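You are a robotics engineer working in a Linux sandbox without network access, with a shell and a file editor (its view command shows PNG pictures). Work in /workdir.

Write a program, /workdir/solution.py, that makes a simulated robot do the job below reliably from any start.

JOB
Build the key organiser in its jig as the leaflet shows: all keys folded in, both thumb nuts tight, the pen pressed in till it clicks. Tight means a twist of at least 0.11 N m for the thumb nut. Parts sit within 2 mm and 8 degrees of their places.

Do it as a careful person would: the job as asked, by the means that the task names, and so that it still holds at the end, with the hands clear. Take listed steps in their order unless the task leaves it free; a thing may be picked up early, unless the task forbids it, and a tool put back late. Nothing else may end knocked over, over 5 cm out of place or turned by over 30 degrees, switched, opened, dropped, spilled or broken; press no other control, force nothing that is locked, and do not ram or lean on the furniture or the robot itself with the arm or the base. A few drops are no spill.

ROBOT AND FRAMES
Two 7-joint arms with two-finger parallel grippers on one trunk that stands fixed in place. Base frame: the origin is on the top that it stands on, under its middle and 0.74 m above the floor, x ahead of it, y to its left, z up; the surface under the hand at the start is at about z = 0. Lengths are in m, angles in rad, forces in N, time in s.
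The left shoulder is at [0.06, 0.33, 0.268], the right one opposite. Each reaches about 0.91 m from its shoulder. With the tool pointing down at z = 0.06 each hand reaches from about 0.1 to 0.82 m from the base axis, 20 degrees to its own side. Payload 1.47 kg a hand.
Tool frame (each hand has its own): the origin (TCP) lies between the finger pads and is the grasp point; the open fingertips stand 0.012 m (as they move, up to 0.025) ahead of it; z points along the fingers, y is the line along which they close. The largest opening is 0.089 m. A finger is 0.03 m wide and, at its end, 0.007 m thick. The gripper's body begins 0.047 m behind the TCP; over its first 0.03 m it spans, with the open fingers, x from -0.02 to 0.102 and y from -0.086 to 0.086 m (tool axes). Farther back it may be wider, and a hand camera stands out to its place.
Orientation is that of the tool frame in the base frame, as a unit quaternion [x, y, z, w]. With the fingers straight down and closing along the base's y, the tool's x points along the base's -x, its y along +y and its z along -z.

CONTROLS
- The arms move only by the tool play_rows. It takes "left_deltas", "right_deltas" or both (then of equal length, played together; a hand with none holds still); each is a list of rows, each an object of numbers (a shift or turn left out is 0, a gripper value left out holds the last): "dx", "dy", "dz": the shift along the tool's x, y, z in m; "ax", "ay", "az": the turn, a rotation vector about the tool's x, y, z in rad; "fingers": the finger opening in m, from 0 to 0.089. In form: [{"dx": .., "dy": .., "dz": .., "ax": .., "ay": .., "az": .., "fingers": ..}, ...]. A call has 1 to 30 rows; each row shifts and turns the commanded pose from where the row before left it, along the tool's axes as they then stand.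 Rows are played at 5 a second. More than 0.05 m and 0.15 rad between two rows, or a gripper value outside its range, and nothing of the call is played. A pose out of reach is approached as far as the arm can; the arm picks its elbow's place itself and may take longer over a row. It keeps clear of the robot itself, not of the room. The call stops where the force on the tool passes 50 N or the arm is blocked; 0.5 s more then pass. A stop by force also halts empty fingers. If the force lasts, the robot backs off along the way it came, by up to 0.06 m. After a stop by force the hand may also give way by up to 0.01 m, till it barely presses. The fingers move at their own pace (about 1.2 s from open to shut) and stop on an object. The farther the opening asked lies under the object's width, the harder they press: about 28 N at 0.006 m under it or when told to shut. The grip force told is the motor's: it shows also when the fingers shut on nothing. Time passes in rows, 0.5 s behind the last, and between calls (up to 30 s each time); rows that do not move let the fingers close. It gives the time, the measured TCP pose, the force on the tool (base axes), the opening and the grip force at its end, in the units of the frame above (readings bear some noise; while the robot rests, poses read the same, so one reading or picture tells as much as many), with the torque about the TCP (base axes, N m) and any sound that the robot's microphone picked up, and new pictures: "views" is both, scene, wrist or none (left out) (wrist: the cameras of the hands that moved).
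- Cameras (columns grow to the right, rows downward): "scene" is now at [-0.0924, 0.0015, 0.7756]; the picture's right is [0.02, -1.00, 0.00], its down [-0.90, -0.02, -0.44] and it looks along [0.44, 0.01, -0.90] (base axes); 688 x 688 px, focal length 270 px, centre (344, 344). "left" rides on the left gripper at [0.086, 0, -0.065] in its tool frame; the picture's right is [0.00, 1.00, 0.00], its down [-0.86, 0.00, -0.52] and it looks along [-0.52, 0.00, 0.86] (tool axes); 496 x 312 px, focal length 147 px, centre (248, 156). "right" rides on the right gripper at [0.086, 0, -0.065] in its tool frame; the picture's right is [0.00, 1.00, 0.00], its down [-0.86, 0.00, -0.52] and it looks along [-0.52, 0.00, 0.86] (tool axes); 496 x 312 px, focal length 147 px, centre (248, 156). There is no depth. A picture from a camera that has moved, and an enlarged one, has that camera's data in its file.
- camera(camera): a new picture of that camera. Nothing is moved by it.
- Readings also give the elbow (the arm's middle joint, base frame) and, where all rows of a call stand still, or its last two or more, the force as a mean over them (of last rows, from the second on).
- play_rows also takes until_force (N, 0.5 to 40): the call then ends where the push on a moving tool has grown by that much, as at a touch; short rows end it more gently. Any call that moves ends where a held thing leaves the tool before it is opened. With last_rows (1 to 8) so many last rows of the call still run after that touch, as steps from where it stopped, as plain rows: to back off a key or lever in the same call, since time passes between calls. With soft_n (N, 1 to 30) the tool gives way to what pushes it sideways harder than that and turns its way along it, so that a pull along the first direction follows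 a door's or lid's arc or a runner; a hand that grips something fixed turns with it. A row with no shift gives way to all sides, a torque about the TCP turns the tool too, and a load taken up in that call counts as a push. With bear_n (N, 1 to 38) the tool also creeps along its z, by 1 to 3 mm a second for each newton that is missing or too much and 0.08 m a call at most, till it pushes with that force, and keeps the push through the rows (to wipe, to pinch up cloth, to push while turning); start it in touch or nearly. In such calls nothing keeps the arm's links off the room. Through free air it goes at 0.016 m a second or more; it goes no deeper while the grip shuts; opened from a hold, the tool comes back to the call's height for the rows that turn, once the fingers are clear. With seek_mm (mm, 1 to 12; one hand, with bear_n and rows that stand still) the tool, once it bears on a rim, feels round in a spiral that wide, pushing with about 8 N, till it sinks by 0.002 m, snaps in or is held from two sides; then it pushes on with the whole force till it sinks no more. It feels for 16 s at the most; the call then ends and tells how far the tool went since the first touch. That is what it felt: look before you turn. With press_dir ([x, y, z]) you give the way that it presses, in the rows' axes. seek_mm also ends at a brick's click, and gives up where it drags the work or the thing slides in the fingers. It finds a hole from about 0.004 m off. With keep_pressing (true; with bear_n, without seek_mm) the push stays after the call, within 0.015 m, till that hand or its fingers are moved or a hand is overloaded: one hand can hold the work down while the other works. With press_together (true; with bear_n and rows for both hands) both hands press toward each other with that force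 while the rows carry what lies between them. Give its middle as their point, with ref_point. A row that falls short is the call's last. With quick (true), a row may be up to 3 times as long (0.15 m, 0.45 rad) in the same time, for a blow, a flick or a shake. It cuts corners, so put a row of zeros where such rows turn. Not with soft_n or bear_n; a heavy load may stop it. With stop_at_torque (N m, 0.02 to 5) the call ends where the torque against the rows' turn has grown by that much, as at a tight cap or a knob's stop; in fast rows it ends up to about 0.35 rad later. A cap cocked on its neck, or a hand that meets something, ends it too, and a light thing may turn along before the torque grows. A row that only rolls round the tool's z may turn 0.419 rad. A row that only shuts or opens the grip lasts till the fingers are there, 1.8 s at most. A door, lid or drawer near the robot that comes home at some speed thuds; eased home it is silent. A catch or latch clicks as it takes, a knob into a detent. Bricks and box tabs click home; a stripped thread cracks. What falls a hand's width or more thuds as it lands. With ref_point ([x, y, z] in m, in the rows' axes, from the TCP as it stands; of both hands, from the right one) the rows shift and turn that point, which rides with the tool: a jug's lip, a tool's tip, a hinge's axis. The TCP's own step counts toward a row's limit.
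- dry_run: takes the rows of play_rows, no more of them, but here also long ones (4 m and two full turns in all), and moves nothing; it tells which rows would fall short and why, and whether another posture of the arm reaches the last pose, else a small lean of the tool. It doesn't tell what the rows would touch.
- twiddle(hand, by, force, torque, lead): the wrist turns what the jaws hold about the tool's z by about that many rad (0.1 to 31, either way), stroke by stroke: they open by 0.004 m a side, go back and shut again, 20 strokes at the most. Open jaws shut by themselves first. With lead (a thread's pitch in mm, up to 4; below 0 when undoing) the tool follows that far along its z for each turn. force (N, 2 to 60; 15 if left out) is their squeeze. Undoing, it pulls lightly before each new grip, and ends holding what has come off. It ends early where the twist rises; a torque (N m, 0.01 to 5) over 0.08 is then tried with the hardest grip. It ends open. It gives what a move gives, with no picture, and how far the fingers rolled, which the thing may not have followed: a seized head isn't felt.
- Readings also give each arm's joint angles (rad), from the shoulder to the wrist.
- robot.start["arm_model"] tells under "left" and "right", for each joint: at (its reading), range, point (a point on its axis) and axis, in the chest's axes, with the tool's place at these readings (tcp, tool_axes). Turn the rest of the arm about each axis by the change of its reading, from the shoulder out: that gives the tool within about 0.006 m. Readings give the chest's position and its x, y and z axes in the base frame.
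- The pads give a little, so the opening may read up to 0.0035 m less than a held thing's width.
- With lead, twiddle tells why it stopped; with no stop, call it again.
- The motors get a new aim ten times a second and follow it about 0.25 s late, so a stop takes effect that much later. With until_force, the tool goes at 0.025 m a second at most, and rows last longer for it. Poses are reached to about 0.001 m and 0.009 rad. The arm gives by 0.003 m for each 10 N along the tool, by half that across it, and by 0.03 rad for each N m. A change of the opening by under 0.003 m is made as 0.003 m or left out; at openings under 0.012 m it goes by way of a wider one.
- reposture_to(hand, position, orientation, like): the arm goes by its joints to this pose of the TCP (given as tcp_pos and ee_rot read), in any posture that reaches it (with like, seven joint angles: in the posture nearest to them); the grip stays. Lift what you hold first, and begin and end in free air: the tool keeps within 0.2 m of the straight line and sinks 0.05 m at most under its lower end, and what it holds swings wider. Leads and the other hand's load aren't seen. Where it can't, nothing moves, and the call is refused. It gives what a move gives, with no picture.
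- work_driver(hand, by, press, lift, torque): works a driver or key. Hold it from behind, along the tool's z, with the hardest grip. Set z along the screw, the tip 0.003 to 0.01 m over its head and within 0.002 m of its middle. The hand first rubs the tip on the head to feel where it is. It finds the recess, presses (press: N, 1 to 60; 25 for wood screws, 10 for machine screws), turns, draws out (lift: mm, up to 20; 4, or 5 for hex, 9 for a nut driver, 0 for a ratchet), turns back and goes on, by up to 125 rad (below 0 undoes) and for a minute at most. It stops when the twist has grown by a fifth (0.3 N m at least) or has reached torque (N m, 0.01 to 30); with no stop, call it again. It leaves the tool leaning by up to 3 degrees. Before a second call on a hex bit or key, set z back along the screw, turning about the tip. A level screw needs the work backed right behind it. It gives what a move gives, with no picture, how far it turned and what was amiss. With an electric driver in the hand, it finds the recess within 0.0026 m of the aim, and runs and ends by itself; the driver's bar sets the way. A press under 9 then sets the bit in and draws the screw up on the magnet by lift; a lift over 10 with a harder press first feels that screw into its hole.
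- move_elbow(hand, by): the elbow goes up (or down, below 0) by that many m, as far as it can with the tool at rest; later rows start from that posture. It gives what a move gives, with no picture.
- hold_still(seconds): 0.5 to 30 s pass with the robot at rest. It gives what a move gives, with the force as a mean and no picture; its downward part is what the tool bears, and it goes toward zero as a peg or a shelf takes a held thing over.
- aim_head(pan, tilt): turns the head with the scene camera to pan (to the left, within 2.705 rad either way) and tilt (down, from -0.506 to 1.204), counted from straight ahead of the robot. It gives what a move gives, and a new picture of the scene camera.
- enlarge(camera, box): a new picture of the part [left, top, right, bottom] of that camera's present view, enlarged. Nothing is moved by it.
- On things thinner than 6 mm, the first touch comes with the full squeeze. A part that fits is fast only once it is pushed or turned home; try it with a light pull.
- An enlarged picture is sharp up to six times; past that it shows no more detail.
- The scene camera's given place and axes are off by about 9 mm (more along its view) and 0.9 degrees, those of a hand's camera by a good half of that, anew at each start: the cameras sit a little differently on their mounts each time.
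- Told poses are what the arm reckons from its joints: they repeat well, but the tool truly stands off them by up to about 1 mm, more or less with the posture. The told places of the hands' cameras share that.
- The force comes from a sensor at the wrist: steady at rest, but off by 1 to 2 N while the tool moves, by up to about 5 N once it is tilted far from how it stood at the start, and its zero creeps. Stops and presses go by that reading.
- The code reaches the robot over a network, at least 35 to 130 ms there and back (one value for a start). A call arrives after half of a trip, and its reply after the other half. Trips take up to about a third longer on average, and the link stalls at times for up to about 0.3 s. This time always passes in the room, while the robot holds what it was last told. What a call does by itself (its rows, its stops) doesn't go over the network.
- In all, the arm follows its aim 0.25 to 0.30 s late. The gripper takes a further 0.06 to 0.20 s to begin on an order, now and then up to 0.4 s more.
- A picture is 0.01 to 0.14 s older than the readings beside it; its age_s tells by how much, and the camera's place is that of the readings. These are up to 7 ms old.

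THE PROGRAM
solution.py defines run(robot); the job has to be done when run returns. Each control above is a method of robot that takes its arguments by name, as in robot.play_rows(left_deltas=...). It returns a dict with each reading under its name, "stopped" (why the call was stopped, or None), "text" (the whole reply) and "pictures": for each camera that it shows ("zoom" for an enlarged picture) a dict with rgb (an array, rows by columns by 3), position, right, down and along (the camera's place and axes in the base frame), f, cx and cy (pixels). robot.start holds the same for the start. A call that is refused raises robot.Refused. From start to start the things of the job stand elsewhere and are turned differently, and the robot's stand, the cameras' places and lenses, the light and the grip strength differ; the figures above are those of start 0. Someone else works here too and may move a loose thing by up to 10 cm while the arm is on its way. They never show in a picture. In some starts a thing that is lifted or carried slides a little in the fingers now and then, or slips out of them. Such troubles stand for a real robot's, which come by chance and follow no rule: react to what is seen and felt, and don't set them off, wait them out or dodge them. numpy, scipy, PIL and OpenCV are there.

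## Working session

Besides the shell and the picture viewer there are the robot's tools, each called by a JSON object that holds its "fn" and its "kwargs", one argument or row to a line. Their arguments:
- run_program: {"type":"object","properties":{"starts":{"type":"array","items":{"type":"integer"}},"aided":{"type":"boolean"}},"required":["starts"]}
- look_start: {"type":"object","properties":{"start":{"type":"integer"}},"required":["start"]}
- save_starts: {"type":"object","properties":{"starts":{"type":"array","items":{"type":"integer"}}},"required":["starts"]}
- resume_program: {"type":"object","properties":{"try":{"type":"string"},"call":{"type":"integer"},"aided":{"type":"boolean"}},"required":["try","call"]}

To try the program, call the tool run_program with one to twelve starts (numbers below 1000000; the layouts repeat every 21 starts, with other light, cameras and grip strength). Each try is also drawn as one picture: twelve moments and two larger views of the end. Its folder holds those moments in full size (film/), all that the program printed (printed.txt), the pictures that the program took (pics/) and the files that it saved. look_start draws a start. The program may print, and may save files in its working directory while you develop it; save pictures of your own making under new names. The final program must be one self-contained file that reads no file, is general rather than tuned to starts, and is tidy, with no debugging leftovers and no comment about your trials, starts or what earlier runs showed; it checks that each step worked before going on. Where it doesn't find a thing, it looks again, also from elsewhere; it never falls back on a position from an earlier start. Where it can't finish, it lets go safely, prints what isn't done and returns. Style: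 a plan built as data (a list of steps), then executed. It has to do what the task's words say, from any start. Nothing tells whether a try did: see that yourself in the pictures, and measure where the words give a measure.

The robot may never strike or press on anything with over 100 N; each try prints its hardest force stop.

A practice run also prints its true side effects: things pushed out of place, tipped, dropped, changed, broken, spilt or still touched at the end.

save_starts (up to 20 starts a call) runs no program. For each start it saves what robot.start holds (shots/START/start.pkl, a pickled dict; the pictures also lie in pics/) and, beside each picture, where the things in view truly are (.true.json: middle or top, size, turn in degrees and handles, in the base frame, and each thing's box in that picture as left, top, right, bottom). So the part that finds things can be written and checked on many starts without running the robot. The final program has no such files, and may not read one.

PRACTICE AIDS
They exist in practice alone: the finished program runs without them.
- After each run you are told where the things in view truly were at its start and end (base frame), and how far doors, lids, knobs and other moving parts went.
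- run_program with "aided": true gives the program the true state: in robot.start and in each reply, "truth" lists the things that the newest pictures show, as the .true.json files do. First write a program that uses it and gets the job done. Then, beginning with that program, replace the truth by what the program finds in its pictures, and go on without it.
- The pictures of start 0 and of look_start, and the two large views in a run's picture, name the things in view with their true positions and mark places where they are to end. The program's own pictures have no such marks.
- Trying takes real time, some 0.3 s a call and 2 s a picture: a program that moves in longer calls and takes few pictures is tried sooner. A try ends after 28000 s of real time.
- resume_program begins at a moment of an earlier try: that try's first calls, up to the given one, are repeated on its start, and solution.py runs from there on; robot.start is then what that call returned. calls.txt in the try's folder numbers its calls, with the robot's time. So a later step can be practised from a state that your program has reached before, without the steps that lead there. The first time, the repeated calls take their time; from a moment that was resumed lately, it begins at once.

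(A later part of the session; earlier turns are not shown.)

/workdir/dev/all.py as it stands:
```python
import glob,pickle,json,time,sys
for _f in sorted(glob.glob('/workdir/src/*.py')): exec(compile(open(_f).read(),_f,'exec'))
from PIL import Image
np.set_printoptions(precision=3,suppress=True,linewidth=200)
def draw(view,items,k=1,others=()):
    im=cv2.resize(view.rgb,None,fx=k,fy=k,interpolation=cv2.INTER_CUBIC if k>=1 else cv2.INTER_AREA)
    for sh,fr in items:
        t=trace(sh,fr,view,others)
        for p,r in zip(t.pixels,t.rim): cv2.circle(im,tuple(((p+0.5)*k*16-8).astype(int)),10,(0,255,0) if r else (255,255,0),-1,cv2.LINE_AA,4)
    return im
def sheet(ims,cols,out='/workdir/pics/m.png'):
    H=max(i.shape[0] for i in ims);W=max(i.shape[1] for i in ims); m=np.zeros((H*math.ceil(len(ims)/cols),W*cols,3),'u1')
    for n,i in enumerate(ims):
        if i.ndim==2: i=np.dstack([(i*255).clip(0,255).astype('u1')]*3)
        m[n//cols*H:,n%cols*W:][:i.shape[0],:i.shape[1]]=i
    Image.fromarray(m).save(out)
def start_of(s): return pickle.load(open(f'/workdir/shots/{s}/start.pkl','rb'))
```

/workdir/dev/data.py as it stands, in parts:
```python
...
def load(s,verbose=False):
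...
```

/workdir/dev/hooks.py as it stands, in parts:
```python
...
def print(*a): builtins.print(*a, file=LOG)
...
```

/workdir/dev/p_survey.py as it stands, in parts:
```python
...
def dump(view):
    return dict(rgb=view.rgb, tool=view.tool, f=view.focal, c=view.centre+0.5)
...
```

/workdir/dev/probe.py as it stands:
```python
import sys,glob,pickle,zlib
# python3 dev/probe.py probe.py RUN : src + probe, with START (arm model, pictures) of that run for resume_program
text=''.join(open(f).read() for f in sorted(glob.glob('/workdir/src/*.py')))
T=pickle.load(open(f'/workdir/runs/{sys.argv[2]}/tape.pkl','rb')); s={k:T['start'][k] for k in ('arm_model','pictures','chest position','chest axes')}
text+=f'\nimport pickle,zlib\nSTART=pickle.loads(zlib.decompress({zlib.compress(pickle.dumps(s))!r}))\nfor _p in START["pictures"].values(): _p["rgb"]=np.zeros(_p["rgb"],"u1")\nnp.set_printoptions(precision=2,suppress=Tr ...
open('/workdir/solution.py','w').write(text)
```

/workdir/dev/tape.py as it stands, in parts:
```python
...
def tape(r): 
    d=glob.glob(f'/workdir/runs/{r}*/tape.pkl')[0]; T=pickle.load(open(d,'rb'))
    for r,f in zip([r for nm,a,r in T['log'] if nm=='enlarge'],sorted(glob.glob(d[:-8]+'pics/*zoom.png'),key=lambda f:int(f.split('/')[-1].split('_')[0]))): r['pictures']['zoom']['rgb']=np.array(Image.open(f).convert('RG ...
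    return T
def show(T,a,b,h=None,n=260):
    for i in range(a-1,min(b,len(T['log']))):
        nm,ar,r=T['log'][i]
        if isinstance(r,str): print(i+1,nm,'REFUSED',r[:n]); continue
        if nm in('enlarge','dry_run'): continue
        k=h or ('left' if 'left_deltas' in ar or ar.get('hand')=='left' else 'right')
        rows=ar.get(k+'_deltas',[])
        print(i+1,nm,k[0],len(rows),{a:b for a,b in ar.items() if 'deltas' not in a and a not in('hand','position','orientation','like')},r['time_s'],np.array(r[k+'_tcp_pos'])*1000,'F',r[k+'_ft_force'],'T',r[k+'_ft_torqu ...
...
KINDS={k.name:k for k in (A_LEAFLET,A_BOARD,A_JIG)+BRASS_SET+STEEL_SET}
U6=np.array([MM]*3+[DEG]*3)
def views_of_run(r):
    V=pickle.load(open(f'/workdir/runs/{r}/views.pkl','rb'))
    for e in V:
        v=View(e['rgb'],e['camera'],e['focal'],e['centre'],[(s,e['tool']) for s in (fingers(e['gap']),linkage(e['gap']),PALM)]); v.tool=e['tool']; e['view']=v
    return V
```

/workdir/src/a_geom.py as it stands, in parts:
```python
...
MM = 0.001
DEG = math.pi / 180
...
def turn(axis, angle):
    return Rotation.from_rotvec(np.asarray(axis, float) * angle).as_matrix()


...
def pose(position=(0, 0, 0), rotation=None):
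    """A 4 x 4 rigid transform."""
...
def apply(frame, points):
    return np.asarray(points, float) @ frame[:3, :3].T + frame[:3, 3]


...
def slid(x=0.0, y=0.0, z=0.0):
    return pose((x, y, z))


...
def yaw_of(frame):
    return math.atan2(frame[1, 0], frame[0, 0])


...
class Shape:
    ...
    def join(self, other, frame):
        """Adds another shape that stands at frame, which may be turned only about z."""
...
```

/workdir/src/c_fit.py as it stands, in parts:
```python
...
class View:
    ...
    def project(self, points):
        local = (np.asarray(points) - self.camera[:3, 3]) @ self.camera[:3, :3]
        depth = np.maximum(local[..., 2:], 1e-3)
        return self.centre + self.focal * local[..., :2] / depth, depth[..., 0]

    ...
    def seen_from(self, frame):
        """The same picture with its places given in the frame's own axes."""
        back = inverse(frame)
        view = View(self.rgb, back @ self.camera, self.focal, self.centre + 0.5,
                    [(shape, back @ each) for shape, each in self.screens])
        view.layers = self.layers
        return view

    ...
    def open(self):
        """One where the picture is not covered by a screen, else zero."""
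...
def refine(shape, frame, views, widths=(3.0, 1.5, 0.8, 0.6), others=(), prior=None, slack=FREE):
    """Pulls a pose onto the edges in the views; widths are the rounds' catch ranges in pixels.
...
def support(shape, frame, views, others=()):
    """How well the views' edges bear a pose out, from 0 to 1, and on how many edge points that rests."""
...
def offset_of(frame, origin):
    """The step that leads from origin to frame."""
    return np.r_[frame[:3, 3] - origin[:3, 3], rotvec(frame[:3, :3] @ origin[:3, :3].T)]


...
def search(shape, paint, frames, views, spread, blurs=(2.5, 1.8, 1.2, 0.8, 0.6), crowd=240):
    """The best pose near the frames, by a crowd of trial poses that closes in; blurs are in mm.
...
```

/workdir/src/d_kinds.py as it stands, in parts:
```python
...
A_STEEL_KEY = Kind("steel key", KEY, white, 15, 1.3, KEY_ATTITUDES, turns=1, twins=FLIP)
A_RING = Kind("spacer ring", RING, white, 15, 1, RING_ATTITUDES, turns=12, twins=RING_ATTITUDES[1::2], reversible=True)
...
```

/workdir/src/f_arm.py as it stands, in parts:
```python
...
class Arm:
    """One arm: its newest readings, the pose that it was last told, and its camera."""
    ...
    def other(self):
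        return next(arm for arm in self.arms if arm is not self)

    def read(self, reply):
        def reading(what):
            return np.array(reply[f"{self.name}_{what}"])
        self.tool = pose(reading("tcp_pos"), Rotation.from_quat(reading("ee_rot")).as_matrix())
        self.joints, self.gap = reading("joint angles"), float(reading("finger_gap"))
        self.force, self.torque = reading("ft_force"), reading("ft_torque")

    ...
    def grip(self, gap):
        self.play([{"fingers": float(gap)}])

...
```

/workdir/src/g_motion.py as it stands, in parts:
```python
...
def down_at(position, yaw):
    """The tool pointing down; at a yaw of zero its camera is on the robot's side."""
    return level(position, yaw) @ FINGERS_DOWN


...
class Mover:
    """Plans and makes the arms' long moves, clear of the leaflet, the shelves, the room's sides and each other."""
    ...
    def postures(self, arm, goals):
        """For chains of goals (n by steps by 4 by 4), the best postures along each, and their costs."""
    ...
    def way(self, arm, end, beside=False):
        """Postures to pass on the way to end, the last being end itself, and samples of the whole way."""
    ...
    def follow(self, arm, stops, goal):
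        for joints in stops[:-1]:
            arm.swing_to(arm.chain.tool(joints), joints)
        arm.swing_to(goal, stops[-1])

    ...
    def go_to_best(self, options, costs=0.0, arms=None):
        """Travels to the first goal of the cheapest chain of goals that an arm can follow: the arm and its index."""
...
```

```bash
cd /workdir; export OMP_NUM_THREADS=1; cat > /tmp/a.py <<'E'
exec(open('/workdir/dev/tape.py').read())
np.set_printoptions(precision=2)
def plain(rgb): return np.zeros(rgb.shape[:2],np.float32)
ims=[]
for r in ('017_start18','017_start15'):
  V=views_of_run(r)
  for e in V:
    if e['why']!='present': continue
    v=e['view']; own=v.seen_from(v.tool); k=KINDS[e['held']]; g=e['grip']@slid(z=-.5*MM)
    spread = np.array([4 * MM, 0.7 * MM, 3 * MM, 2 * DEG, 8 * DEG, 5 * DEG])
    slack = np.array([5 * MM, 0.5 * MM, 0.7 * MM, 1.5 * DEG, 5 * DEG, 5 * DEG])
    out=[]
    for st in (g,search(k.shape,k.paint,[g],[own],spread),search(k.shape,plain,[g],[own],spread)):
        f=refine(k.shape,st,[own],(4,2.5,1.5,.8,.6),prior=st,slack=slack)
        out.append(f'{(offset_of(f,g)/U6).round(1)} {support(k.shape,f,[own])[0]:.2f}')
        if st is g: f0=f
    print(e['call'],e['arm'][0],k.name[:8],*out,sep=' | ')
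    if k in(A_RING,) or (k is A_STEEL_KEY and len(ims)%4==0):
        c=own.project(apply(f0,[0,0,0]))[0].astype(int); im=draw(own,[(k.shape,f0)],2); c=c*2
        ims.append(im[max(c[1]-130,0):c[1]+130,max(c[0]-160,0):c[0]+160])
sheet(ims[:12],4)
E
python3 /tmp/a.py
```

```text
46 | l | post sca | [-0.5  0.1 -0.1 -0.1 -0.4  0.2] 0.64 | [-0.5  0.1 -0.2 -0.1 -0.4  0.2] 0.64 | [-0.5  0.1 -0.1 -0.1 -0.4  0.2] 0.64
64 | l | brass ke | [-1.1 -0.   1.  -0.  -0.2 -0.5] 0.74 | [-2.1 -0.   2.   0.  -0.9 -0.6] 0.71 | [-1.9 -0.   1.9  0.  -0.8 -0.6] 0.71
82 | l | brass ke | [-1.5 -0.   0.8  0.5 -0.3 -0.1] 0.73 | [-2.8 -0.1  2.1  0.7 -1.1 -0.2] 0.68 | [-2.2 -0.1  1.6  0.6 -0.8 -0.1] 0.71
108 | l | liner | [-0.  -0.1  0.5 -0.4 -0.7  0.1] 0.63 | [ 0.  -0.1  0.5 -0.3 -0.7  0.1] 0.63 | [-0.  -0.1  0.5 -0.5 -0.7  0.1] 0.63
122 | l | liner | [-0.1 -0.  -0.3 -0.1 -0.1 -0. ] 0.65 | [-0.1 -0.  -0.4  0.2 -0.1 -0. ] 0.64 | [-0.1 -0.  -0.4 -0.  -0.1 -0. ] 0.64
145 | l | steel ke | [-0.3  0.1  0.4  0.5 -0.4  0.1] 0.73 | [-3.9 -0.2  2.8 -0.2  3.2 -3.3] 0.31 | [-0.6  0.   0.7  0.6 -0.9  0.2] 0.69
167 | r | steel ke | [-1.  -0.1  0.9 -0.4 -1.  -0.2] 0.67 | [-3.6 -0.1  2.5 -0.2  3.7 -3.5] 0.30 | [-7.   0.1  6.3 -2.3 -1.3 -4.3] 0.28
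176 | r | steel ke | [-0.4 -0.  -0.1 -0.1 -0.5 -0. ] 0.67 | [-4.1  0.1  2.7 -1.1  2.6 -3.9] 0.28 | [-6.2  0.3  5.1 -1.  -0.9 -4.3] 0.27
201 | l | spacer r | [-1.2 -0.1  0.7  0.3  0.2  0.9] 0.59 | [-17.4  -0.3  -3.3   1.3   3.1  12.2] 0.18 | [ -4.2  -0.1   3.5   1.   -4.1 -12.3] 0.51
206 | l | spacer r | [-1.5 -0.1  0.9 -0.1 -0.7  0.9] 0.55 | [-15.7  -0.4  -4.8   1.5   2.2  10.2] 0.19 | [-3.  -0.1  2.4  0.1 -2.6 -6.3] 0.55
228 | r | spacer r | [ 0.5  0.4  0.4 -0.7  2.6  0.4] 0.50 | [-4.5 -0.1  5.5 -1.3 -2.7  1.3] 0.56 | [-3.4 -0.1  4.4 -0.6 -1.5  4.2] 0.58
234 | r | spacer r | [ 0.4  0.4  0.5 -1.1  2.5 -0.3] 0.48 | [-3.5 -0.1  4.5 -1.1 -1.7 -3.7] 0.59 | [-3.9 -0.1  4.9 -0.6 -2.   4. ] 0.58
255 | r | spacer r | [-1.4 -0.1  1.   0.3  0.6  0.4] 0.58 | [-6.5 -0.1  8.3 -0.5 24.  -5.4] 0.28 | [-2.9 -0.1  2.7 -0.2 -1.6 -3.7] 0.57
261 | r | spacer r | [-1.4 -0.1  1.   0.3  0.6  0. ] 0.58 | [-7.5  0.   9.4 -0.8 22.4 -8. ] 0.28 | [-3.1 -0.1  2.8  0.1 -1.6 -2. ] 0.58
44 | l | post sca | [ 0.  -0.1  0.2  0.   0.2  0. ] 0.52 | [-0.  -0.1  0.3  0.   0.2  0. ] 0.52 | [-0.  -0.1  0.3  0.   0.2  0. ] 0.52
56 | l | post sca | [-0.2 -0.  -0.2  0.1 -0.2 -0. ] 0.55 | [-0.3 -0.   0.1  0.1 -0.5 -0. ] 0.58 | [-0.2 -0.  -0.2  0.1 -0.2 -0. ] 0.55
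74 | l | brass ke | [-1.1 -0.1  0.2  0.1 -0.3  0.3] 0.78 | [-2.5 -0.1  1.5  0.1 -1.   0.4] 0.71 | [-1.9 -0.1  1.   0.  -0.7  0.4] 0.75
96 | r | brass ke | [-0.4 -0.1  0.5 -0.5 -0.  -0.1] 0.61 | [-2.7 -0.1  2.8  0.2 -4.4  0.6] 0.58 | [-6.2 -0.5  6.5  1.1 -9.4 -0.1] 0.47
121 | l | liner | [-0.5 -0.1  0.4 -0.2 -0.8  0.1] 0.64 | [-0.5 -0.1  0.4 -0.  -0.8  0.1] 0.64 | [-0.5 -0.1  0.4 -0.4 -0.8  0.1] 0.63
140 | l | steel ke | [-0.9 -0.2  0.6  1.5 -0.5 -0.5] 0.67 | [-2.4 -0.2  2.   1.6 -2.  -0.3] 0.60 | [-8.5 -0.8  7.4 -0.9 -5.4 -1.4] 0.33
160 | l | steel ke | [-1.5 -0.1  1.   0.6 -3.6 -0.2] 0.66 | [-2.3 -0.   1.8  0.9 -4.5 -0.1] 0.65 | [-3.3  0.   2.6  0.6 -4.7 -0.1] 0.57
180 | r | spacer r | [-1.4 -0.1  1.1  0.3  0.8  0.9] 0.56 | [-3.2 -0.2  3.   0.7 -1.8  2. ] 0.59 | [-1.7 -0.2  1.4  1.6  0.4  0.3] 0.54
184 | r | spacer r | [-1.4 -0.   1.2 -0.   0.7 -0.4] 0.52 | [-2.6 -0.1  2.4  0.6 -0.9 10.5] 0.55 | [-4.  -0.1  3.9  0.2 -3.  -3.2] 0.59
205 | r | spacer r | [-1.5 -0.2  1.6 -0.1  0.5  0.8] 0.52 | [-3.  -0.1  3.2 -1.2 -1.3  3.1] 0.60 | [-3.7 -0.1  3.8 -0.4 -2.1  1.3] 0.60
211 | r | spacer r | [-1.5 -0.2  1.6 -0.2  0.4  0.8] 0.52 | [-4.6 -0.1  4.8 -1.  -3.2 -4.8] 0.56 | [-3.5 -0.2  3.7 -0.4 -1.9  0.2] 0.60
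232 | r | spacer r | [-1.6 -0.2  1.1 -0.2 -0.1 -0. ] 0.55 | [-10.3  -0.    6.2  -1.   24.3  -0.6] 0.21 | [-2.9 -0.2  2.5  0.9 -1.6  9.2] 0.57
238 | r | spacer r | [-1.6 -0.2  1.1 -0.  -0.1  0.4] 0.55 | [-6.2 -0.2  4.9 -1.1  6.9 -5.4] 0.52 | [-2.3 -0.2  1.8  0.5 -0.7  5.8] 0.57
```

View /workdir/pics/m.png

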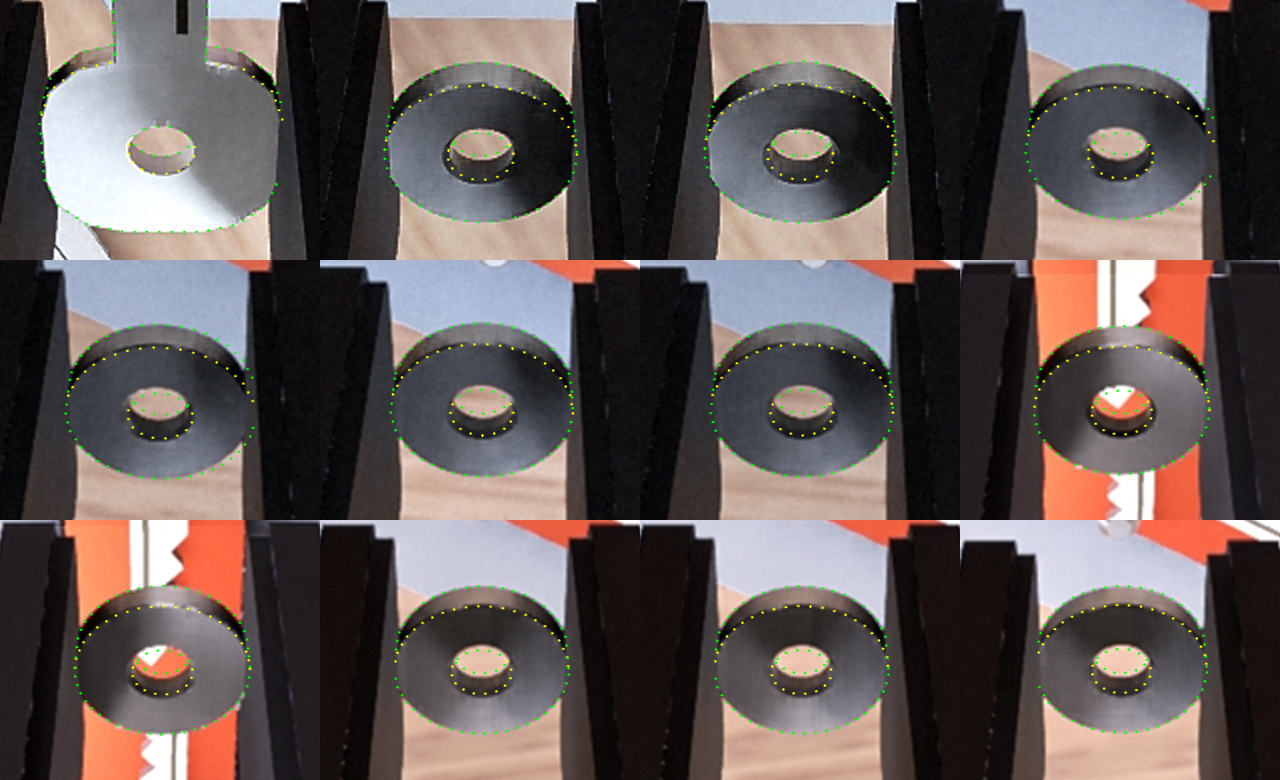

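```bash
cd /workdir; export OMP_NUM_THREADS=1; cat > /tmp/a.py <<'E'
exec(open('/workdir/dev/tape.py').read())
np.set_printoptions(precision=2)
T=pickle.load(open('/workdir/runs/017_start18/tape.pkl','rb'))
show(T,108,125); show(T,166,182,n=400)
print(T['log'][178][2]['text'])
print(Rotation.from_quat(T['log'][178][2]['right_ee_rot']).as_matrix())
E
python3 /tmp/a.py; dev/lg 017_start15 | head -30
```

```text
109 play_rows l 3 {} 141.4 [388.7 128.6  68.8] F [0.0, 0.2, -0.3] T [-0.03, 0.02, 0.0] g 25.9 
110 play_rows l 11 {'until_force': 5} 142.6 [388.8 128.8  66.5] F [-0.3, 0.3, 0.2] T [-0.05, -0.04, 0.01] g 25.9 stopped in row 3 (left hand): the force on the tool changed by as much as was asked; the commanded pose now lies on the row's line, as far along as the tool got
111 play_rows l 1 {} 143.4 [389.  128.9  76.5] F [0.0, 0.3, -0.3] T [-0.05, 0.0, -0.01] g 25.9 
112 play_rows l 1 {} 144.3 [389.1 129.1  92.6] F [-0.2, 0.3, -0.1] T [-0.03, -0.02, 0.0] g 25.9 
113 reposture_to l 0 {} 145.2 [438.1 152.   92.4] F [0.1, 0.5, -0.4] T [-0.08, 0.01, -0.01] g 25.9 
123 play_rows l 3 {} 149.2 [390.2 129.7  70.3] F [-0.2, 0.4, -0.3] T [-0.06, -0.01, 0.0] g 25.9 
124 play_rows l 11 {'until_force': 5} 152.0 [390.3 130.1  44.5] F [-0.6, 0.5, -0.1] T [-0.05, -0.01, 0.0] g 25.9 stopped in row 11 (left hand): the force on the tool changed by as much as was asked; the commanded pose now lies on the row's line, as far along as the tool got
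125 play_rows l 1 {} 153.2 [390.3 130.1  44.5] F [0.2, 0.3, -0.1] T [-0.05, 0.03, 0.0] g 35.6 
168 play_rows r 2 {} 197.0 [372.6  87.4  69.3] F [-0.4, 0.1, -0.1] T [-0.01, -0.06, -0.01] g 21.9 
169 play_rows r 10 {'until_force': 5} 198.4 [372.6  87.8  64.9] F [-0.4, -0.1, 0.0] T [0.02, -0.07, -0.01] g 21.9 stopped in row 4 (right hand): the force on the tool changed by as much as was asked; the commanded pose now lies on the row's line, as far along as the tool got
170 play_rows r 1 {} 199.2 [372.6  87.4  75.7] F [-0.4, -0.1, 0.0] T [0.01, -0.06, -0.01] g 21.9 
171 play_rows r 1 {} 200.1 [372.4  87.4  93.3] F [-0.5, 0.1, -0.1] T [-0.02, -0.07, 0.0] g 21.9 
172 reposture_to r 0 {} 201.0 [350.5  97.6  92.9] F [-0.5, -0.2, 0.2] T [0.03, -0.08, 0.0] g 21.9 
177 play_rows r 2 {} 203.1 [373.4  88.6  70.3] F [-0.4, -0.2, 0.0] T [0.03, -0.05, 0.0] g 21.9 
178 play_rows r 10 {'until_force': 5} 204.4 [373.5  88.4  65.9] F [-0.7, -0.8, 0.8] T [0.01, -0.05, -0.01] g 21.9 stopped in row 4 (right hand): the force on the tool changed by as much as was asked; the commanded pose now lies on the row's line, as far along as the tool got
179 play_rows r 2 {'bear_n': 6, 'press_dir': [-0.01493324473328416, 0.011714821260409085, 0.9998198643578614], 'seek_mm': 3} 208.1 [373.   88.1  49.3] F [-0.2, -0.3, 0.7] T [-0.01, -0.05, 0.0] g 21.9 stopped in row 2 (right hand): it sank and bears again, or is held from two sides; the commanded pose is now the measured one
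180 play_rows r 1 {} 209.3 [373.   88.1  49.3] F [-0.2, -0.1, 0.0] T [0.01, -0.02, 0.0] g 32.4 
181 play_rows r 3 {} 210.5 [372.2  87.5  94.5] F [-0.3, -0.1, -0.3] T [0.01, -0.04, 0.0] g 32.4 
time_s: 208.1
left_tcp_pos: [0.4604, 0.3305, 0.25]
left_ee_rot: [0.84, -0.543, 0.0, 0.001]
left_ft_force: [-0.2, 0.3, -0.3]
left_mean force: [-0.23, 0.25, -0.15]
left_ft_torque: [-0.06, -0.03, -0.01]
left_finger_gap: 0.0324
left_finger_force: 0.2
left_joint angles: [0.014, -0.243, -0.014, 2.232, -0.003, 1.154, -1.145]
left_elbow: [0.04, 0.3311, 0.5648]
right_tcp_pos: [0.373, 0.0881, 0.0493]
right_ee_rot: [0.834, 0.551, 0.007, -0.008]
right_ft_force: [-0.2, -0.3, 0.7]
right_mean force: [-1.18, -1.16, 2.98]
right_ft_torque: [-0.01, -0.05, 0.0]
right_finger_gap: 0.0219
right_finger_force: 28.2
right_joint angles: [0.885, 0.422, 0.042, 2.046, -0.012, 0.658, -0.236]
right_elbow: [0.1651, -0.199, 0.5142]
right joints allow a turn about the tool's z of: [4.014, -3.491]
the right tool went since the first touch: [-0.0006, -0.0002, -0.0162]
chest position: [0.0, 0.0001, 0.268]
chest axes: [[1.0, 0.0, 0.0], [0.0, 1.0, 0.0], [0.0, 0.0, 1.0]]
head pan, tilt: [0.073, 1.201]
stopped in row 2 (right hand): it sank and bears again, or is held from two sides; the commanded pose is now the measured one
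[[ 0.39  0.92  0.  ]
 [ 0.92 -0.39  0.02]
 [ 0.02 -0.01 -1.  ]]
== 017_start15
the post scale caught on the pocket's rim
 #76 lowered to 6.0 of 26.0 F [-0.1  0.2  0.8] off [-0.32 -0.08] t=102.3
  #82 reposture_to refused: it found no way there; nothing moved
 #98 lowered to 6.2 of 26.0 F [0.2 0.  0.9] off [-0.18  0.14] t=129.3
 #142 lowered to 6.1 of 21.8 F [-0.3 -0.1  0.6] off [0.29 0.68] t=176.7
      2 the spacer ring does not sit in the fingers as it should
 #191 laid spacer  2.36 [341, -60, 2] t0
      2 the spacer ring does not sit in the fingers as it should
 #218 laid spacer  2.45 [260, -60, 2] t0
      2 the spacer ring does not sit in the fingers as it should
 #246 laid spacer  2.14 [260, -60, 2] t0
calls 247 cpu 71 time 278.8
```

```bash
cd /workdir; export OMP_NUM_THREADS=1; cat > /tmp/a.py <<'E'
exec(open('/workdir/dev/tape.py').read())
np.set_printoptions(precision=2)
for f in sorted(glob.glob('/workdir/runs/01[27]*/tape.pkl')):
    try: T=pickle.load(open(f,'rb'))
    except Exception: continue
    last=T['start']
    for i,(nm,a,r) in enumerate(T['log']):
        if isinstance(r,str):
            h=a.get('hand'); o='left' if h=='right' else 'right'
            print(f.split('/')[3],i+1,nm,h,r[:60]); print('   from',np.array(last[h+'_tcp_pos']),np.array(last[h+'_joint angles']),'to',np.array(a['position']),np.array(a['like']),'| other',np.array(last[o+'_tcp_pos']),np.array(last[o+'_elbow']))
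        elif 'left_tcp_pos' in r: last=r
print(np.array(T['start']['arm_model']['left']['range']).T)
E
python3 /tmp/a.py; dev/lg 017_start5 all | tail -32; cat runs/017_start0/log.txt | head -5
```

```text
017_start15 82 reposture_to right it found no way there; nothing moved
   from [ 0.32 -0.22  0.23] [ 0.38 -0.68  0.03  2.61  0.02  1.21  0.92] to [0.24 0.36 0.1 ] [ 1.7   0.91 -0.6   1.29  0.69  0.88  2.52] | other [0.22 0.49 0.33] [-0.08  0.19  0.49]
017_start5 140 reposture_to left it found no way there; nothing moved
   from [ 0.18 -0.29  0.1 ] [ 1.96  0.55 -0.58  1.97  1.45  0.3   1.78] to [ 0.18 -0.29  0.15] [ 1.96  0.43 -0.59  2.01  1.16  0.3   0.45] | other [ 0.44 -0.47  0.25] [ 0.04 -0.32  0.56]
017_start5 141 reposture_to left it found no way there; nothing moved
   from [ 0.18 -0.29  0.1 ] [ 1.96  0.55 -0.58  1.97  1.45  0.3   1.78] to [ 0.18 -0.3   0.1 ] [ 1.93  0.59 -0.6   1.88  0.94  0.44  2.26] | other [ 0.44 -0.47  0.25] [ 0.04 -0.32  0.56]
017_start5 143 reposture_to left it found no way there; nothing moved
   from [ 0.18 -0.28  0.12] [ 1.74  0.43 -0.37  2.    0.84  0.33  1.79] to [ 0.18 -0.29  0.12] [ 0.96  0.48  0.42  1.92 -0.15  0.42  0.33] | other [ 0.44 -0.47  0.25] [ 0.04 -0.32  0.56]
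017_start5 152 reposture_to left it found no way there; nothing moved
   from [ 0.18 -0.29  0.1 ] [ 1.92  0.55 -0.53  1.97  1.42  0.28  1.79] to [ 0.18 -0.29  0.15] [ 1.94  0.43 -0.57  2.    1.14  0.29  0.46] | other [ 0.44 -0.47  0.25] [ 0.04 -0.32  0.56]
017_start5 153 reposture_to left it found no way there; nothing moved
   from [ 0.18 -0.29  0.1 ] [ 1.92  0.55 -0.53  1.97  1.42  0.28  1.79] to [ 0.18 -0.3   0.1 ] [ 1.93  0.59 -0.6   1.88  0.94  0.44  2.26] | other [ 0.44 -0.47  0.25] [ 0.04 -0.32  0.56]
017_start5 155 reposture_to left it found no way there; nothing moved
   from [ 0.18 -0.28  0.12] [ 1.7   0.43 -0.34  2.    0.82  0.33  1.79] to [ 0.18 -0.29  0.12] [ 0.96  0.48  0.43  1.92 -0.15  0.41  0.33] | other [ 0.44 -0.47  0.25] [ 0.04 -0.32  0.56]
017_start5 164 reposture_to left it found no way there; nothing moved
   from [ 0.18 -0.29  0.1 ] [ 2.01  0.58 -0.64  1.96  1.47  0.34  1.78] to [ 0.18 -0.29  0.15] [ 1.99  0.44 -0.62  2.    1.18  0.32  0.44] | other [ 0.44 -0.47  0.25] [ 0.04 -0.32  0.56]
017_start5 165 reposture_to left it found no way there; nothing moved
   from [ 0.18 -0.29  0.1 ] [ 2.01  0.58 -0.64  1.96  1.47  0.34  1.78] to [ 0.18 -0.3   0.1 ] [ 1.93  0.59 -0.6   1.88  0.94  0.44  2.26] | other [ 0.44 -0.47  0.25] [ 0.04 -0.32  0.56]
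017_start5 167 reposture_to left it found no way there; nothing moved
   from [ 0.19 -0.28  0.18] [ 1.75  0.32 -0.41  2.    0.62  0.43  1.98] to [ 0.18 -0.28  0.18] [ 0.98  0.38  0.41  1.88 -0.06  0.56  0.28] | other [ 0.44 -0.47  0.25] [ 0.04 -0.32  0.56]
017_start5 176 reposture_to left it found no way there; nothing moved
   from [ 0.18 -0.29  0.1 ] [ 2.02  0.58 -0.65  1.96  1.49  0.34  1.77] to [ 0.18 -0.29  0.15] [ 1.99  0.44 -0.63  2.    1.19  0.32  0.43] | other [ 0.44 -0.47  0.25] [ 0.04 -0.32  0.57]
017_start5 177 reposture_to left it found no way there; nothing moved
   from [ 0.18 -0.29  0.1 ] [ 2.02  0.58 -0.65  1.96  1.49  0.34  1.77] to [ 0.18 -0.3   0.1 ] [ 1.93  0.59 -0.6   1.88  0.94  0.44  2.26] | other [ 0.44 -0.47  0.25] [ 0.04 -0.32  0.57]
017_start5 179 reposture_to left it found no way there; nothing moved
   from [ 0.19 -0.28  0.18] [ 1.76  0.32 -0.43  1.99  0.63  0.43  1.97] to [ 0.18 -0.28  0.17] [ 0.98  0.38  0.41  1.88 -0.06  0.56  0.28] | other [ 0.44 -0.47  0.25] [ 0.04 -0.32  0.57]
017_start5 188 reposture_to left it found no way there; nothing moved
   from [ 0.18 -0.29  0.1 ] [ 2.02  0.58 -0.66  1.96  1.48  0.34  1.78] to [ 0.18 -0.29  0.15] [ 2.    0.44 -0.63  2.    1.18  0.32  0.44] | other [ 0.44 -0.47  0.25] [ 0.04 -0.32  0.56]
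017_start5 189 reposture_to left it found no way there; nothing moved
   from [ 0.18 -0.29  0.1 ] [ 2.02  0.58 -0.66  1.96  1.48  0.34  1.78] to [ 0.18 -0.3   0.1 ] [ 1.93  0.59 -0.6   1.88  0.94  0.44  2.26] | other [ 0.44 -0.47  0.25] [ 0.04 -0.32  0.56]
017_start5 191 reposture_to left it found no way there; nothing moved
   from [ 0.19 -0.28  0.18] [ 1.77  0.32 -0.44  2.    0.62  0.43  1.99] to [ 0.18 -0.28  0.17] [ 0.98  0.38  0.41  1.88 -0.06  0.56  0.29] | other [ 0.44 -0.47  0.25] [ 0.04 -0.32  0.56]
[[-3.05 -2.02 -3.05 -0.05 -3.05 -1.66 -3.05]
 [ 3.05  2.06  3.05  3.16  3.05  3.11  3.05]]
done: put a brass key on its post, folded in
 #90 over left fit cost 0.1 w26 lean0  [ 0.56 -0.48  0.05  2.93  0.03  0.7   2.16]
 #93 confirm left liner 2.40 [279, 180, 17] t0 3
 #96 closed gap 26.0 bite 5.0 grip-plan [-0.34  0.   -0.35]
 #109 held [ 0.01 -0.18  0.74 -0.06 -0.34 -0.33] 2.13 gap 26.0
 #109 jig True [ 1.75  0.49  0.19 -0.04  0.08 -0.49] z-1.0 sup 0.55 posts [ 0.07 -0.21] -0.04 [  0.6 109. ]
 #111 lowered to 3.4 of 23.8 F [0.  0.3 0.8] off [-0.06  0.03] t=152.2
 #115 jig True [ 0.38  0.61 -1.    0.02 -0.16  0.02] z-2.0 sup 0.53 posts [ 0.02 -0.11] -0.2 [  0.54 100.  ]
 #115 seated True 2.38 [-0.35 -0.42  1.56 -0.33  0.18  0.04]
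done: put the liner on the posts
the place is out of reach
  #140 reposture_to refused: it found no way there; nothing moved
  #141 reposture_to refused: it found no way there; nothing moved
  #143 reposture_to refused: it found no way there; nothing moved
reposture_to was refused: it found no way there; nothing moved
  #152 reposture_to refused: it found no way there; nothing moved
  #153 reposture_to refused: it found no way there; nothing moved
  #155 reposture_to refused: it found no way there; nothing moved
reposture_to was refused: it found no way there; nothing moved
  #164 reposture_to refused: it found no way there; nothing moved
  #165 reposture_to refused: it found no way there; nothing moved
  #167 reposture_to refused: it found no way there; nothing moved
reposture_to was refused: it found no way there; nothing moved
  #176 reposture_to refused: it found no way there; nothing moved
  #177 reposture_to refused: it found no way there; nothing moved
  #179 reposture_to refused: it found no way there; nothing moved
reposture_to was refused: it found no way there; nothing moved
  #188 reposture_to refused: it found no way there; nothing moved
  #189 reposture_to refused: it found no way there; nothing moved
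  #191 reposture_to refused: it found no way there; nothing moved
reposture_to was refused: it found no way there; nothing moved
calls 193 cpu 58 time 266.9
no clear way for the right arm
NOT DONE: lay the post scale in the jig's pocket
NOT DONE: put a brass key on its post, folded in
NOT DONE: put a brass key on its post, folded in
NOT DONE: put the liner on the posts
```

```bash
cd /workdir; export OMP_NUM_THREADS=1; cat > /tmp/a.py <<'E'
exec(open('/workdir/dev/tape.py').read())
np.set_printoptions(precision=2)
T=pickle.load(open('/workdir/runs/017_start5/tape.pkl','rb'))
for i in range(115,146):
    nm,a,r=T['log'][i]
    if nm=='enlarge': continue
    if nm=='dry_run': print(i+1,'dry',[k for k in a],r['text'][:400]); continue
    if isinstance(r,str): print(i+1,nm,a.get('hand'),'REFUSED'); continue
    h=a.get('hand') or ('left' if 'left_deltas' in a else 'right')
    R=Rotation.from_quat(r[h+'_ee_rot']).as_matrix()
    print(i+1,nm[:6],h,np.array(r[h+'_tcp_pos']),'x',R[:,0],'z',R[:,2],np.array(r[h+'_joint angles']),'like',np.array(a.get('like',[])),r['stopped'])
print([ (t['kind'],(t['frame'][:3,3]*1000).round(),round(yaw_of(t['frame'])/DEG)) for t in T['states'][-1]['loose']+T['states'][-1]['boards']])
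E
python3 /tmp/a.py; ls runs/017_start5/film
```

```text
116 repost left [0.35 0.25 0.3 ] x [ 0.97 -0.26  0.01] z [ 0.01 -0.   -1.  ] [ 0.26 -0.62  0.    2.39  0.    1.37 -0.01] like [ 0.26 -0.62  0.    2.38  0.    1.37  0.  ] None
117 repost right [ 0.18 -0.29  0.1 ] x [-0.01  0.81 -0.59] z [ 0.   -0.59 -0.81] [ 0.94 -0.63  0.02  3.01 -0.35  1.31 -0.44] like [ 0.96 -0.63  0.    3.01 -0.36  1.31 -0.42] None
118 dry ['right_deltas'] right hand would fall short: row 1, 2 (row 1: the arm would meet the robot's body; short by 0.003 m and 0.0 rad; no clear posture reaches the last pose from here; it does with the tool turned by [0.0, 0.209, -0.157] rad about the base axes)
119 repost right [ 0.46 -0.33  0.25] x [ 1. -0.  0.] z [-0. -0. -1.] [ 0.01 -0.24 -0.    2.23 -0.    1.15  0.01] like [ 0.   -0.25  0.    2.24  0.    1.15 -0.  ] None
120 repost left [ 0.18 -0.29  0.1 ] x [-0.    0.81 -0.59] z [ 0.   -0.59 -0.81] [ 1.92  0.54 -0.53  1.97  1.41  0.28  1.8 ] like [ 1.97  0.56 -0.6   1.96  1.46  0.32  1.79] None
121 dry ['left_deltas'] left hand would fall short: row 1, 2 (row 1: the arm would meet the other arm; short by 0.009 m and 0.0 rad; no clear posture reaches the last pose from here; it does with the tool turned by [0.0, 0.209, -0.157] rad about the base axes)
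122 repost left [ 0.18 -0.29  0.15] x [1.   0.01 0.  ] z [ 0.   -0.59 -0.81] [ 1.88  0.41 -0.49  2.01  1.09  0.26  0.49] like [ 1.94  0.43 -0.57  2.    1.14  0.29  0.46] None
123 repost left [ 0.18 -0.29  0.1 ] x [ 0.01 -0.81  0.59] z [-0.   -0.59 -0.81] [ 1.91  0.54 -0.52  1.97  1.41  0.28 -1.33] like [ 1.97  0.56 -0.6   1.96  1.45  0.32 -1.36] None
124 dry ['left_deltas'] left hand would fall short: row 1, 2 (row 1: the arm would meet the other arm; short by 0.009 m and 0.0 rad; no clear posture reaches the last pose from here; it does with the tool turned by [-0.192, 0.157, -0.105] rad about the base axes)
125 repost left [ 0.18 -0.28  0.12] x [ 0.01 -0.87  0.5 ] z [-0.03 -0.5  -0.87] [ 1.66  0.42 -0.29  2.    0.79  0.3  -0.85] like [ 1.72  0.43 -0.35  1.99  0.85  0.33 -0.89] None
126 repost left [ 0.18 -0.29  0.12] x [ 0.   -0.93  0.38] z [-0.04 -0.38 -0.92] [ 0.95  0.48  0.44  1.92 -0.15  0.42 -0.13] like [ 0.96  0.48  0.43  1.92 -0.15  0.41 -0.14] None
127 repost left [ 0.18 -0.3   0.1 ] x [ 0.01 -0.9   0.44] z [ 0.01 -0.44 -0.9 ] [ 0.78  0.59  0.59  1.92 -0.58  0.32  0.18] like [ 0.78  0.6   0.6   1.92 -0.58  0.32  0.18] None
128 dry ['left_deltas'] left hand would fall short: row 1, 2 (row 1: the arm would meet the robot's body; short by 0.011 m and 0.0 rad; no clear posture reaches the last pose from here; it does with the tool turned by [0.0, 0.227, -0.122] rad about the base axes)
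129 repost left [ 0.19 -0.27  0.15] x [ 1.    0.02 -0.01] z [-0.   -0.27 -0.96] [1.33 0.39 0.02 1.86 0.1  0.62 1.29] like [ 1.35  0.39 -0.    1.86  0.12  0.62  1.28] None
130 repost left [ 0.18 -0.3   0.1 ] x [-0.    0.9  -0.44] z [ 0.   -0.44 -0.9 ] [ 1.9   0.58 -0.56  1.88  0.91  0.43  2.28] like [ 1.93  0.59 -0.6   1.88  0.94  0.44  2.26] None
131 dry ['left_deltas'] left hand would fall short: row 1, 2 (row 1: the arm would meet the other arm; short by 0.017 m and 0.0 rad; no clear posture reaches the last pose from here; it does with the tool turned by [0.0, 0.227, -0.122] rad about the base axes)
132 repost left [0.45 0.13 0.28] x [ 0.58  0.81 -0.12] z [-0.01 -0.14 -0.99] [ 0.52 -0.16 -0.1   2.08  0.12  1.18  1.33] like [ 0.51 -0.16 -0.08  2.07  0.12  1.19  1.33] None
133 repost left [0.45 0.23 0.25] x [ 0.64  0.77 -0.  ] z [-0. -0. -1.] [ 0.24 -0.24  0.02  2.23  0.01  1.15  1.13] like [ 0.26 -0.25  0.    2.24  0.    1.15  1.14] None
134 repost right [ 0.18 -0.29  0.1 ] x [-0.01  0.81 -0.59] z [ 0.01 -0.59 -0.81] [ 0.95 -0.63  0.01  3.02 -0.35  1.31 -0.43] like [ 0.96 -0.63  0.    3.01 -0.36  1.31 -0.42] None
135 dry ['right_deltas'] right hand would fall short: row 1, 2 (row 1: the arm would meet the robot's body; short by 0.003 m and 0.0 rad; no clear posture reaches the last pose from here; it does with the tool turned by [0.0, 0.209, -0.157] rad about the base axes)
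136 repost right [ 0.44 -0.47  0.25] x [ 0.94 -0.34 -0.  ] z [-0.  0. -1.] [-0.34 -0.25 -0.01  2.23  0.    1.15  0.  ] like [-0.35 -0.25  0.    2.24  0.    1.15 -0.  ] None
137 repost left [0.45 0.11 0.28] x [ 0.6   0.78 -0.18] z [-0.03 -0.2  -0.98] [ 0.47 -0.16 -0.05  2.08  0.21  1.17  1.26] like [ 0.5  -0.16 -0.08  2.08  0.21  1.17  1.26] None
138 repost left [ 0.18 -0.29  0.1 ] x [-0.01  0.81 -0.59] z [ 0.   -0.59 -0.81] [ 1.96  0.55 -0.58  1.97  1.45  0.3   1.78] like [ 1.97  0.56 -0.6   1.96  1.46  0.32  1.79] None
139 dry ['left_deltas'] left hand would fall short: row 1, 2 (row 1: the arm would meet the robot's body; short by 0.012 m and 0.0 rad; no clear posture reaches the last pose from here; it does with the tool turned by [0.0, 0.209, -0.157] rad about the base axes)
140 reposture_to left REFUSED
141 reposture_to left REFUSED
142 repost left [ 0.18 -0.28  0.12] x [ 0.44  0.78 -0.45] z [-0.03 -0.49 -0.87] [ 1.74  0.43 -0.37  2.    0.84  0.33  1.79] like [ 1.76  0.44 -0.4   2.    0.89  0.34  1.75] None
143 reposture_to left REFUSED
144 repost left [ 0.39 -0.08  0.24] x [ 0.59  0.75 -0.3 ] z [-0.04 -0.35 -0.94] [ 0.98  0.03 -0.18  2.04  0.36  0.87  1.52] like [ 0.99  0.03 -0.18  2.04  0.36  0.86  1.53] None
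145 repost left [0.45 0.23 0.25] x [0.64 0.77 0.  ] z [ 0.  0. -1.] [ 0.25 -0.25  0.01  2.24  0.    1.15  1.14] like [ 0.26 -0.25  0.    2.24  0.    1.15  1.14] None
146 repost right [ 0.18 -0.29  0.1 ] x [-0.01  0.81 -0.58] z [ 0.01 -0.58 -0.81] [ 0.95 -0.63  0.01  3.01 -0.35  1.31 -0.43] like [ 0.96 -0.63  0.    3.01 -0.36  1.31 -0.42] None
[('spacer ring', array([229., 132.,  17.]), 0), ('spacer ring', array([180., 135.,  15.]), 150), ('steel key', array([ 184., -316.,   18.]), -90), ('steel key', array([ 229., -315.,   17.]), -90), ('thumb nut', array([ 146., -382.,   11.]), 168), ('pen scale', array([ 329., -359.,   15.]), 91), ('thumb nut', array([ 260., -437.,   14.]), 0), ('pen', array([ 280., -359.,   12.]), -91), ('parts board', array([259., 180.,   0.]), -90), ('parts board', array([ 259., -359.,    0.]), -90)]
00_0s.png
01_22s.png
02_65s.png
03_87s.png
04_99s.png
05_116s.png
06_131s.png
07_159s.png
08_179s.png
09_210s.png
10_235s.png
11_267s.png
```

View /workdir/runs/017_start5/film.png

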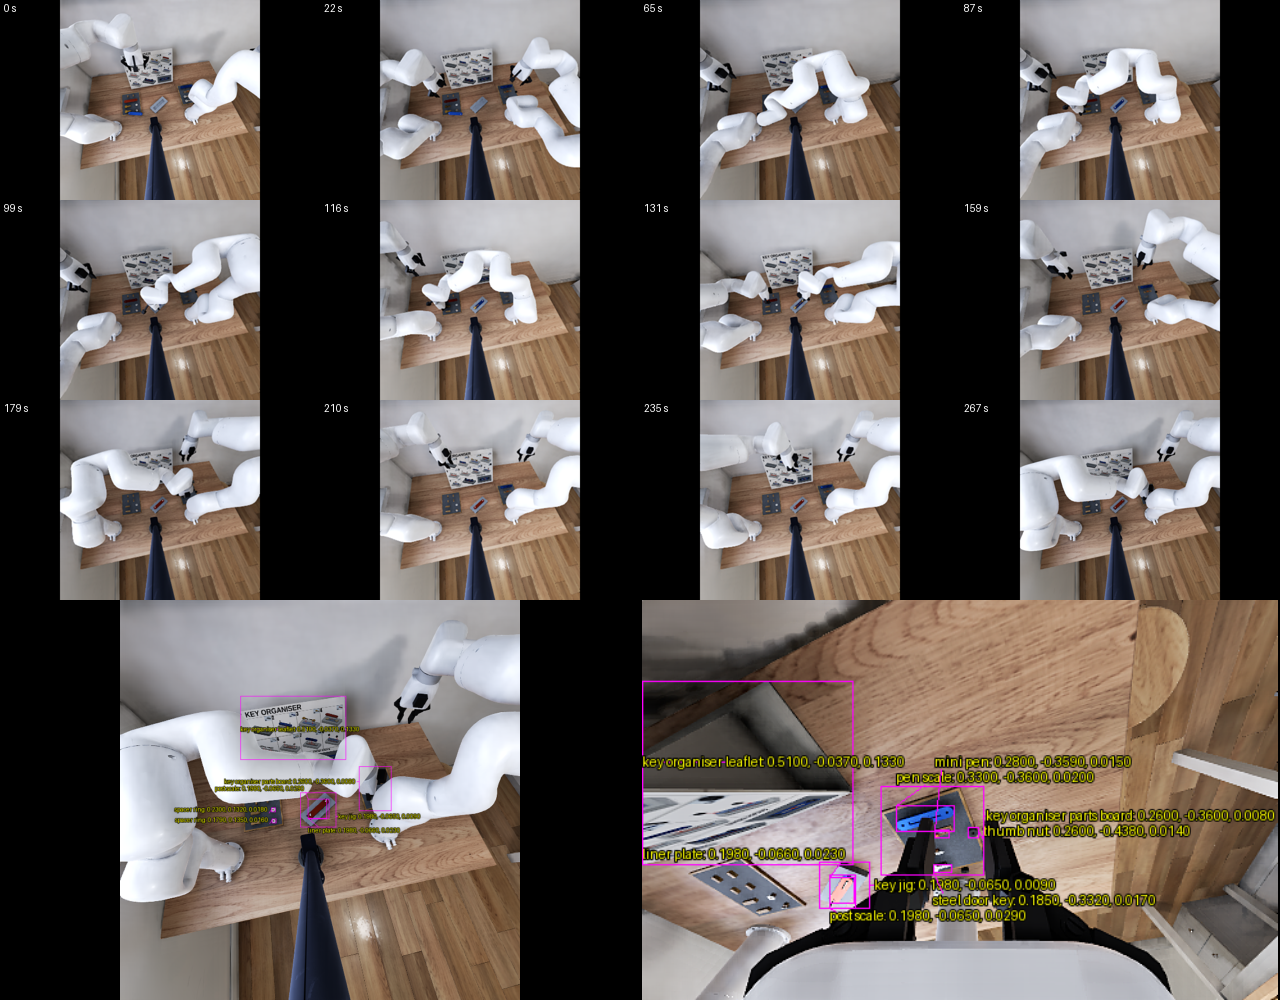

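```bash
cd /workdir; ls shots; ls shots/5 shots/5/pics; export OMP_NUM_THREADS=1; cat > /tmp/a.py <<'E'
import glob,json,numpy as np
for s in range(20):
    seen={}
    for f in glob.glob(f'/workdir/shots/{s}/**/*.true.json',recursive=True):
        d=json.load(open(f)); d=d if isinstance(d,list) else d.get('things',d)
        for t in d: seen[(t['name'],tuple(t['centre']))]=t
    out=[]
    for t in seen.values():
        c=np.array(t['centre']); r=min(np.hypot(c[0]-.06,c[1]-y) for y in(.33,-.33))
        if (r<.185 and 'board' not in t['name']) or t['name']=='key jig': out.append(f"{t['name'][:9]} ({c[0]:.2f},{c[1]:.2f}) r{r:.3f} y{t['yaw']:.0f} t{t['tilt']}")
    print(s,len(seen),' | '.join(out))
E
python3 /tmp/a.py
```

```text
0
1
10
11
12
13
14
15
16
17
18
19
2
3
4
5
6
7
8
9
shots/5:
pics
start.pkl

shots/5/pics:
000_left.json
000_left.png
000_left.true.json
000_right.json
000_right.png
000_right.true.json
000_scene.json
000_scene.png
000_scene.true.json
0 16 key jig (0.26,0.10) r0.303 y-45 t0 | brass doo (0.23,0.36) r0.177 y-90 t0 | spacer ri (0.23,0.28) r0.181 y-90 t0 | thumb nut (0.20,-0.27) r0.151 y180 t52
1 14 key jig (0.39,-0.21) r0.350 y-97 t0
2 15 key jig (0.23,0.14) r0.257 y-55 t0 | brass doo (0.23,0.38) r0.180 y-89 t0 | spacer ri (0.23,0.30) r0.177 y-89 t0 | thumb nut (0.20,-0.22) r0.177 y70 t19
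3 13 key jig (0.26,-0.20) r0.240 y-34 t0 | steel doo (0.23,-0.38) r0.183 y-90 t0
4 16 key jig (0.28,0.11) r0.315 y-19 t0 | brass doo (0.23,0.36) r0.177 y-90 t0 | spacer ri (0.23,0.28) r0.181 y-90 t0 | thumb nut (0.20,-0.24) r0.164 y-16 t21
5 16 key jig (0.20,-0.07) r0.299 y-56 t0 | brass doo (0.18,0.21) r0.175 y-90 t0 | steel doo (0.23,-0.33) r0.170 y-90 t0 | steel doo (0.18,-0.33) r0.125 y-90 t0 | thumb nut (0.15,-0.38) r0.100 y-129 t23
6 15 key jig (0.17,-0.06) r0.290 y-43 t0 | post scal (0.18,0.27) r0.133 y58 t19 | brass doo (0.18,0.21) r0.173 y-91 t0 | steel doo (0.21,-0.30) r0.152 y-99 t0 | steel doo (0.17,-0.29) r0.112 y-99 t0 | mini pen (0.23,-0.37) r0.174 y-98 t90
7 15 key jig (0.25,-0.18) r0.247 y138 t0 | steel doo (0.22,-0.34) r0.157 y-94 t0 | thumb nut (0.20,-0.43) r0.175 y107 t0
8 16 key jig (0.28,0.08) r0.332 y172 t0
9 16 key jig (0.22,0.01) r0.363 y61 t0 | brass doo (0.23,0.36) r0.174 y-89 t0 | spacer ri (0.23,0.29) r0.177 y-89 t0
10 16 key jig (0.36,0.09) r0.389 y18 t0
11 16 key jig (0.29,0.09) r0.332 y57 t0 | post scal (0.19,0.28) r0.141 y-128 t16 | brass doo (0.23,0.31) r0.171 y-91 t0 | brass doo (0.18,0.31) r0.127 y-90 t14 | steel doo (0.18,-0.23) r0.156 y-94 t0 | spacer ri (0.18,0.23) r0.159 y-90 t0
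12 16 key jig (0.24,0.12) r0.279 y81 t0 | brass doo (0.23,0.36) r0.177 y-90 t0 | spacer ri (0.23,0.28) r0.181 y-90 t0
13 16 key jig (0.29,0.11) r0.318 y7 t0 | post scal (0.20,0.26) r0.156 y-1 t7 | brass doo (0.23,0.36) r0.177 y-90 t0 | spacer ri (0.23,0.28) r0.181 y-90 t0 | thumb nut (0.22,-0.27) r0.173 y-93 t0
14 16 key jig (0.28,0.13) r0.297 y25 t0 | brass doo (0.23,0.36) r0.177 y-90 t0 | spacer ri (0.23,0.28) r0.181 y-90 t0 | thumb nut (0.22,-0.28) r0.170 y179 t0
15 16 key jig (0.28,0.10) r0.317 y-132 t0 | brass doo (0.23,0.36) r0.177 y-90 t0 | spacer ri (0.23,0.28) r0.181 y-90 t0 | thumb nut (0.20,-0.28) r0.143 y-54 t21
16 16 key jig (0.39,0.10) r0.399 y104 t0
17 16 key jig (0.39,-0.23) r0.340 y85 t0
18 16 key jig (0.39,0.13) r0.385 y-113 t0
19 16 key jig (0.38,0.08) r0.408 y-175 t0
```

```bash
cd /workdir; cat > dev/p_base.py <<'E'
def run(robot):
    import re
    arms = []
    robot.start.update({k: v for k, v in START.items() if k != 'arm_model'}); robot.start['arm_model'] = START['arm_model']
    arms += [Arm(robot, n, arms) for n in ('left', 'right')]
    mover = Mover(arms); mover.sides = [-0.7, 0.52]
    out = []
    foot = np.array([0.06, -0.33, 0])
    for a, park, gaps in ((arms[0], down_at((0.3, -0.56, 0.3), math.pi - 0.7), (0.035, 0.07)), (arms[1], down_at((0.4, 0.3, 0.3), math.pi), (0.035,))):
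        mover.go_to_best([[park]], arms=[a.other])
        for gap in gaps:
            a.grip(gap)
            for beta in (0, 50, -40) if gap < 0.05 else (0,):
                out_dir = turn(Z, beta * DEG)[:, 0]
                for lean in (0, 20, 38):
                    for yaw in range(0, 360, 45):
                        R = turn(np.cross(Z, out_dir), lean * DEG) @ down_at((0, 0, 0), (beta + yaw) * DEG)[:3, :3]
                        far, low, end = (pose(foot + out_dir * r + Z * z, R) for r, z in ((0.25, 0.13), (0.25, 0.028), (0.07, 0.028)))
                        joints, cost = mover.postures(a, np.array([[far, low]]))
                        if not np.isfinite(cost[0]): continue
                        try: mover.follow(a, mover.way(a, joints[0, 0], True)[0], far)
                        except Trouble as t: print('skip', beta, lean, yaw, str(t)[:60]); continue
                        rows = a.rows([low, end], 1, 1)
                        text = robot.dry_run(**{a.name + '_deltas': rows})['text']
                        out.append(dict(arm=a.name, gap=gap, beta=beta, lean=lean, yaw=yaw, text=text, low=low, end=end, joints=a.joints, other=a.other.joints))
        mover.go_to_best([[down_at((0.35, np.sign(a.chain.shoulder[1]) * 0.3, 0.3), math.pi)]], arms=[a])
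    pickle.dump(out, open('probe.pkl', 'wb')); print(len(out))
E
python3 dev/probe.py dev/p_base.py 017_start5
```

```text
(no output)
```

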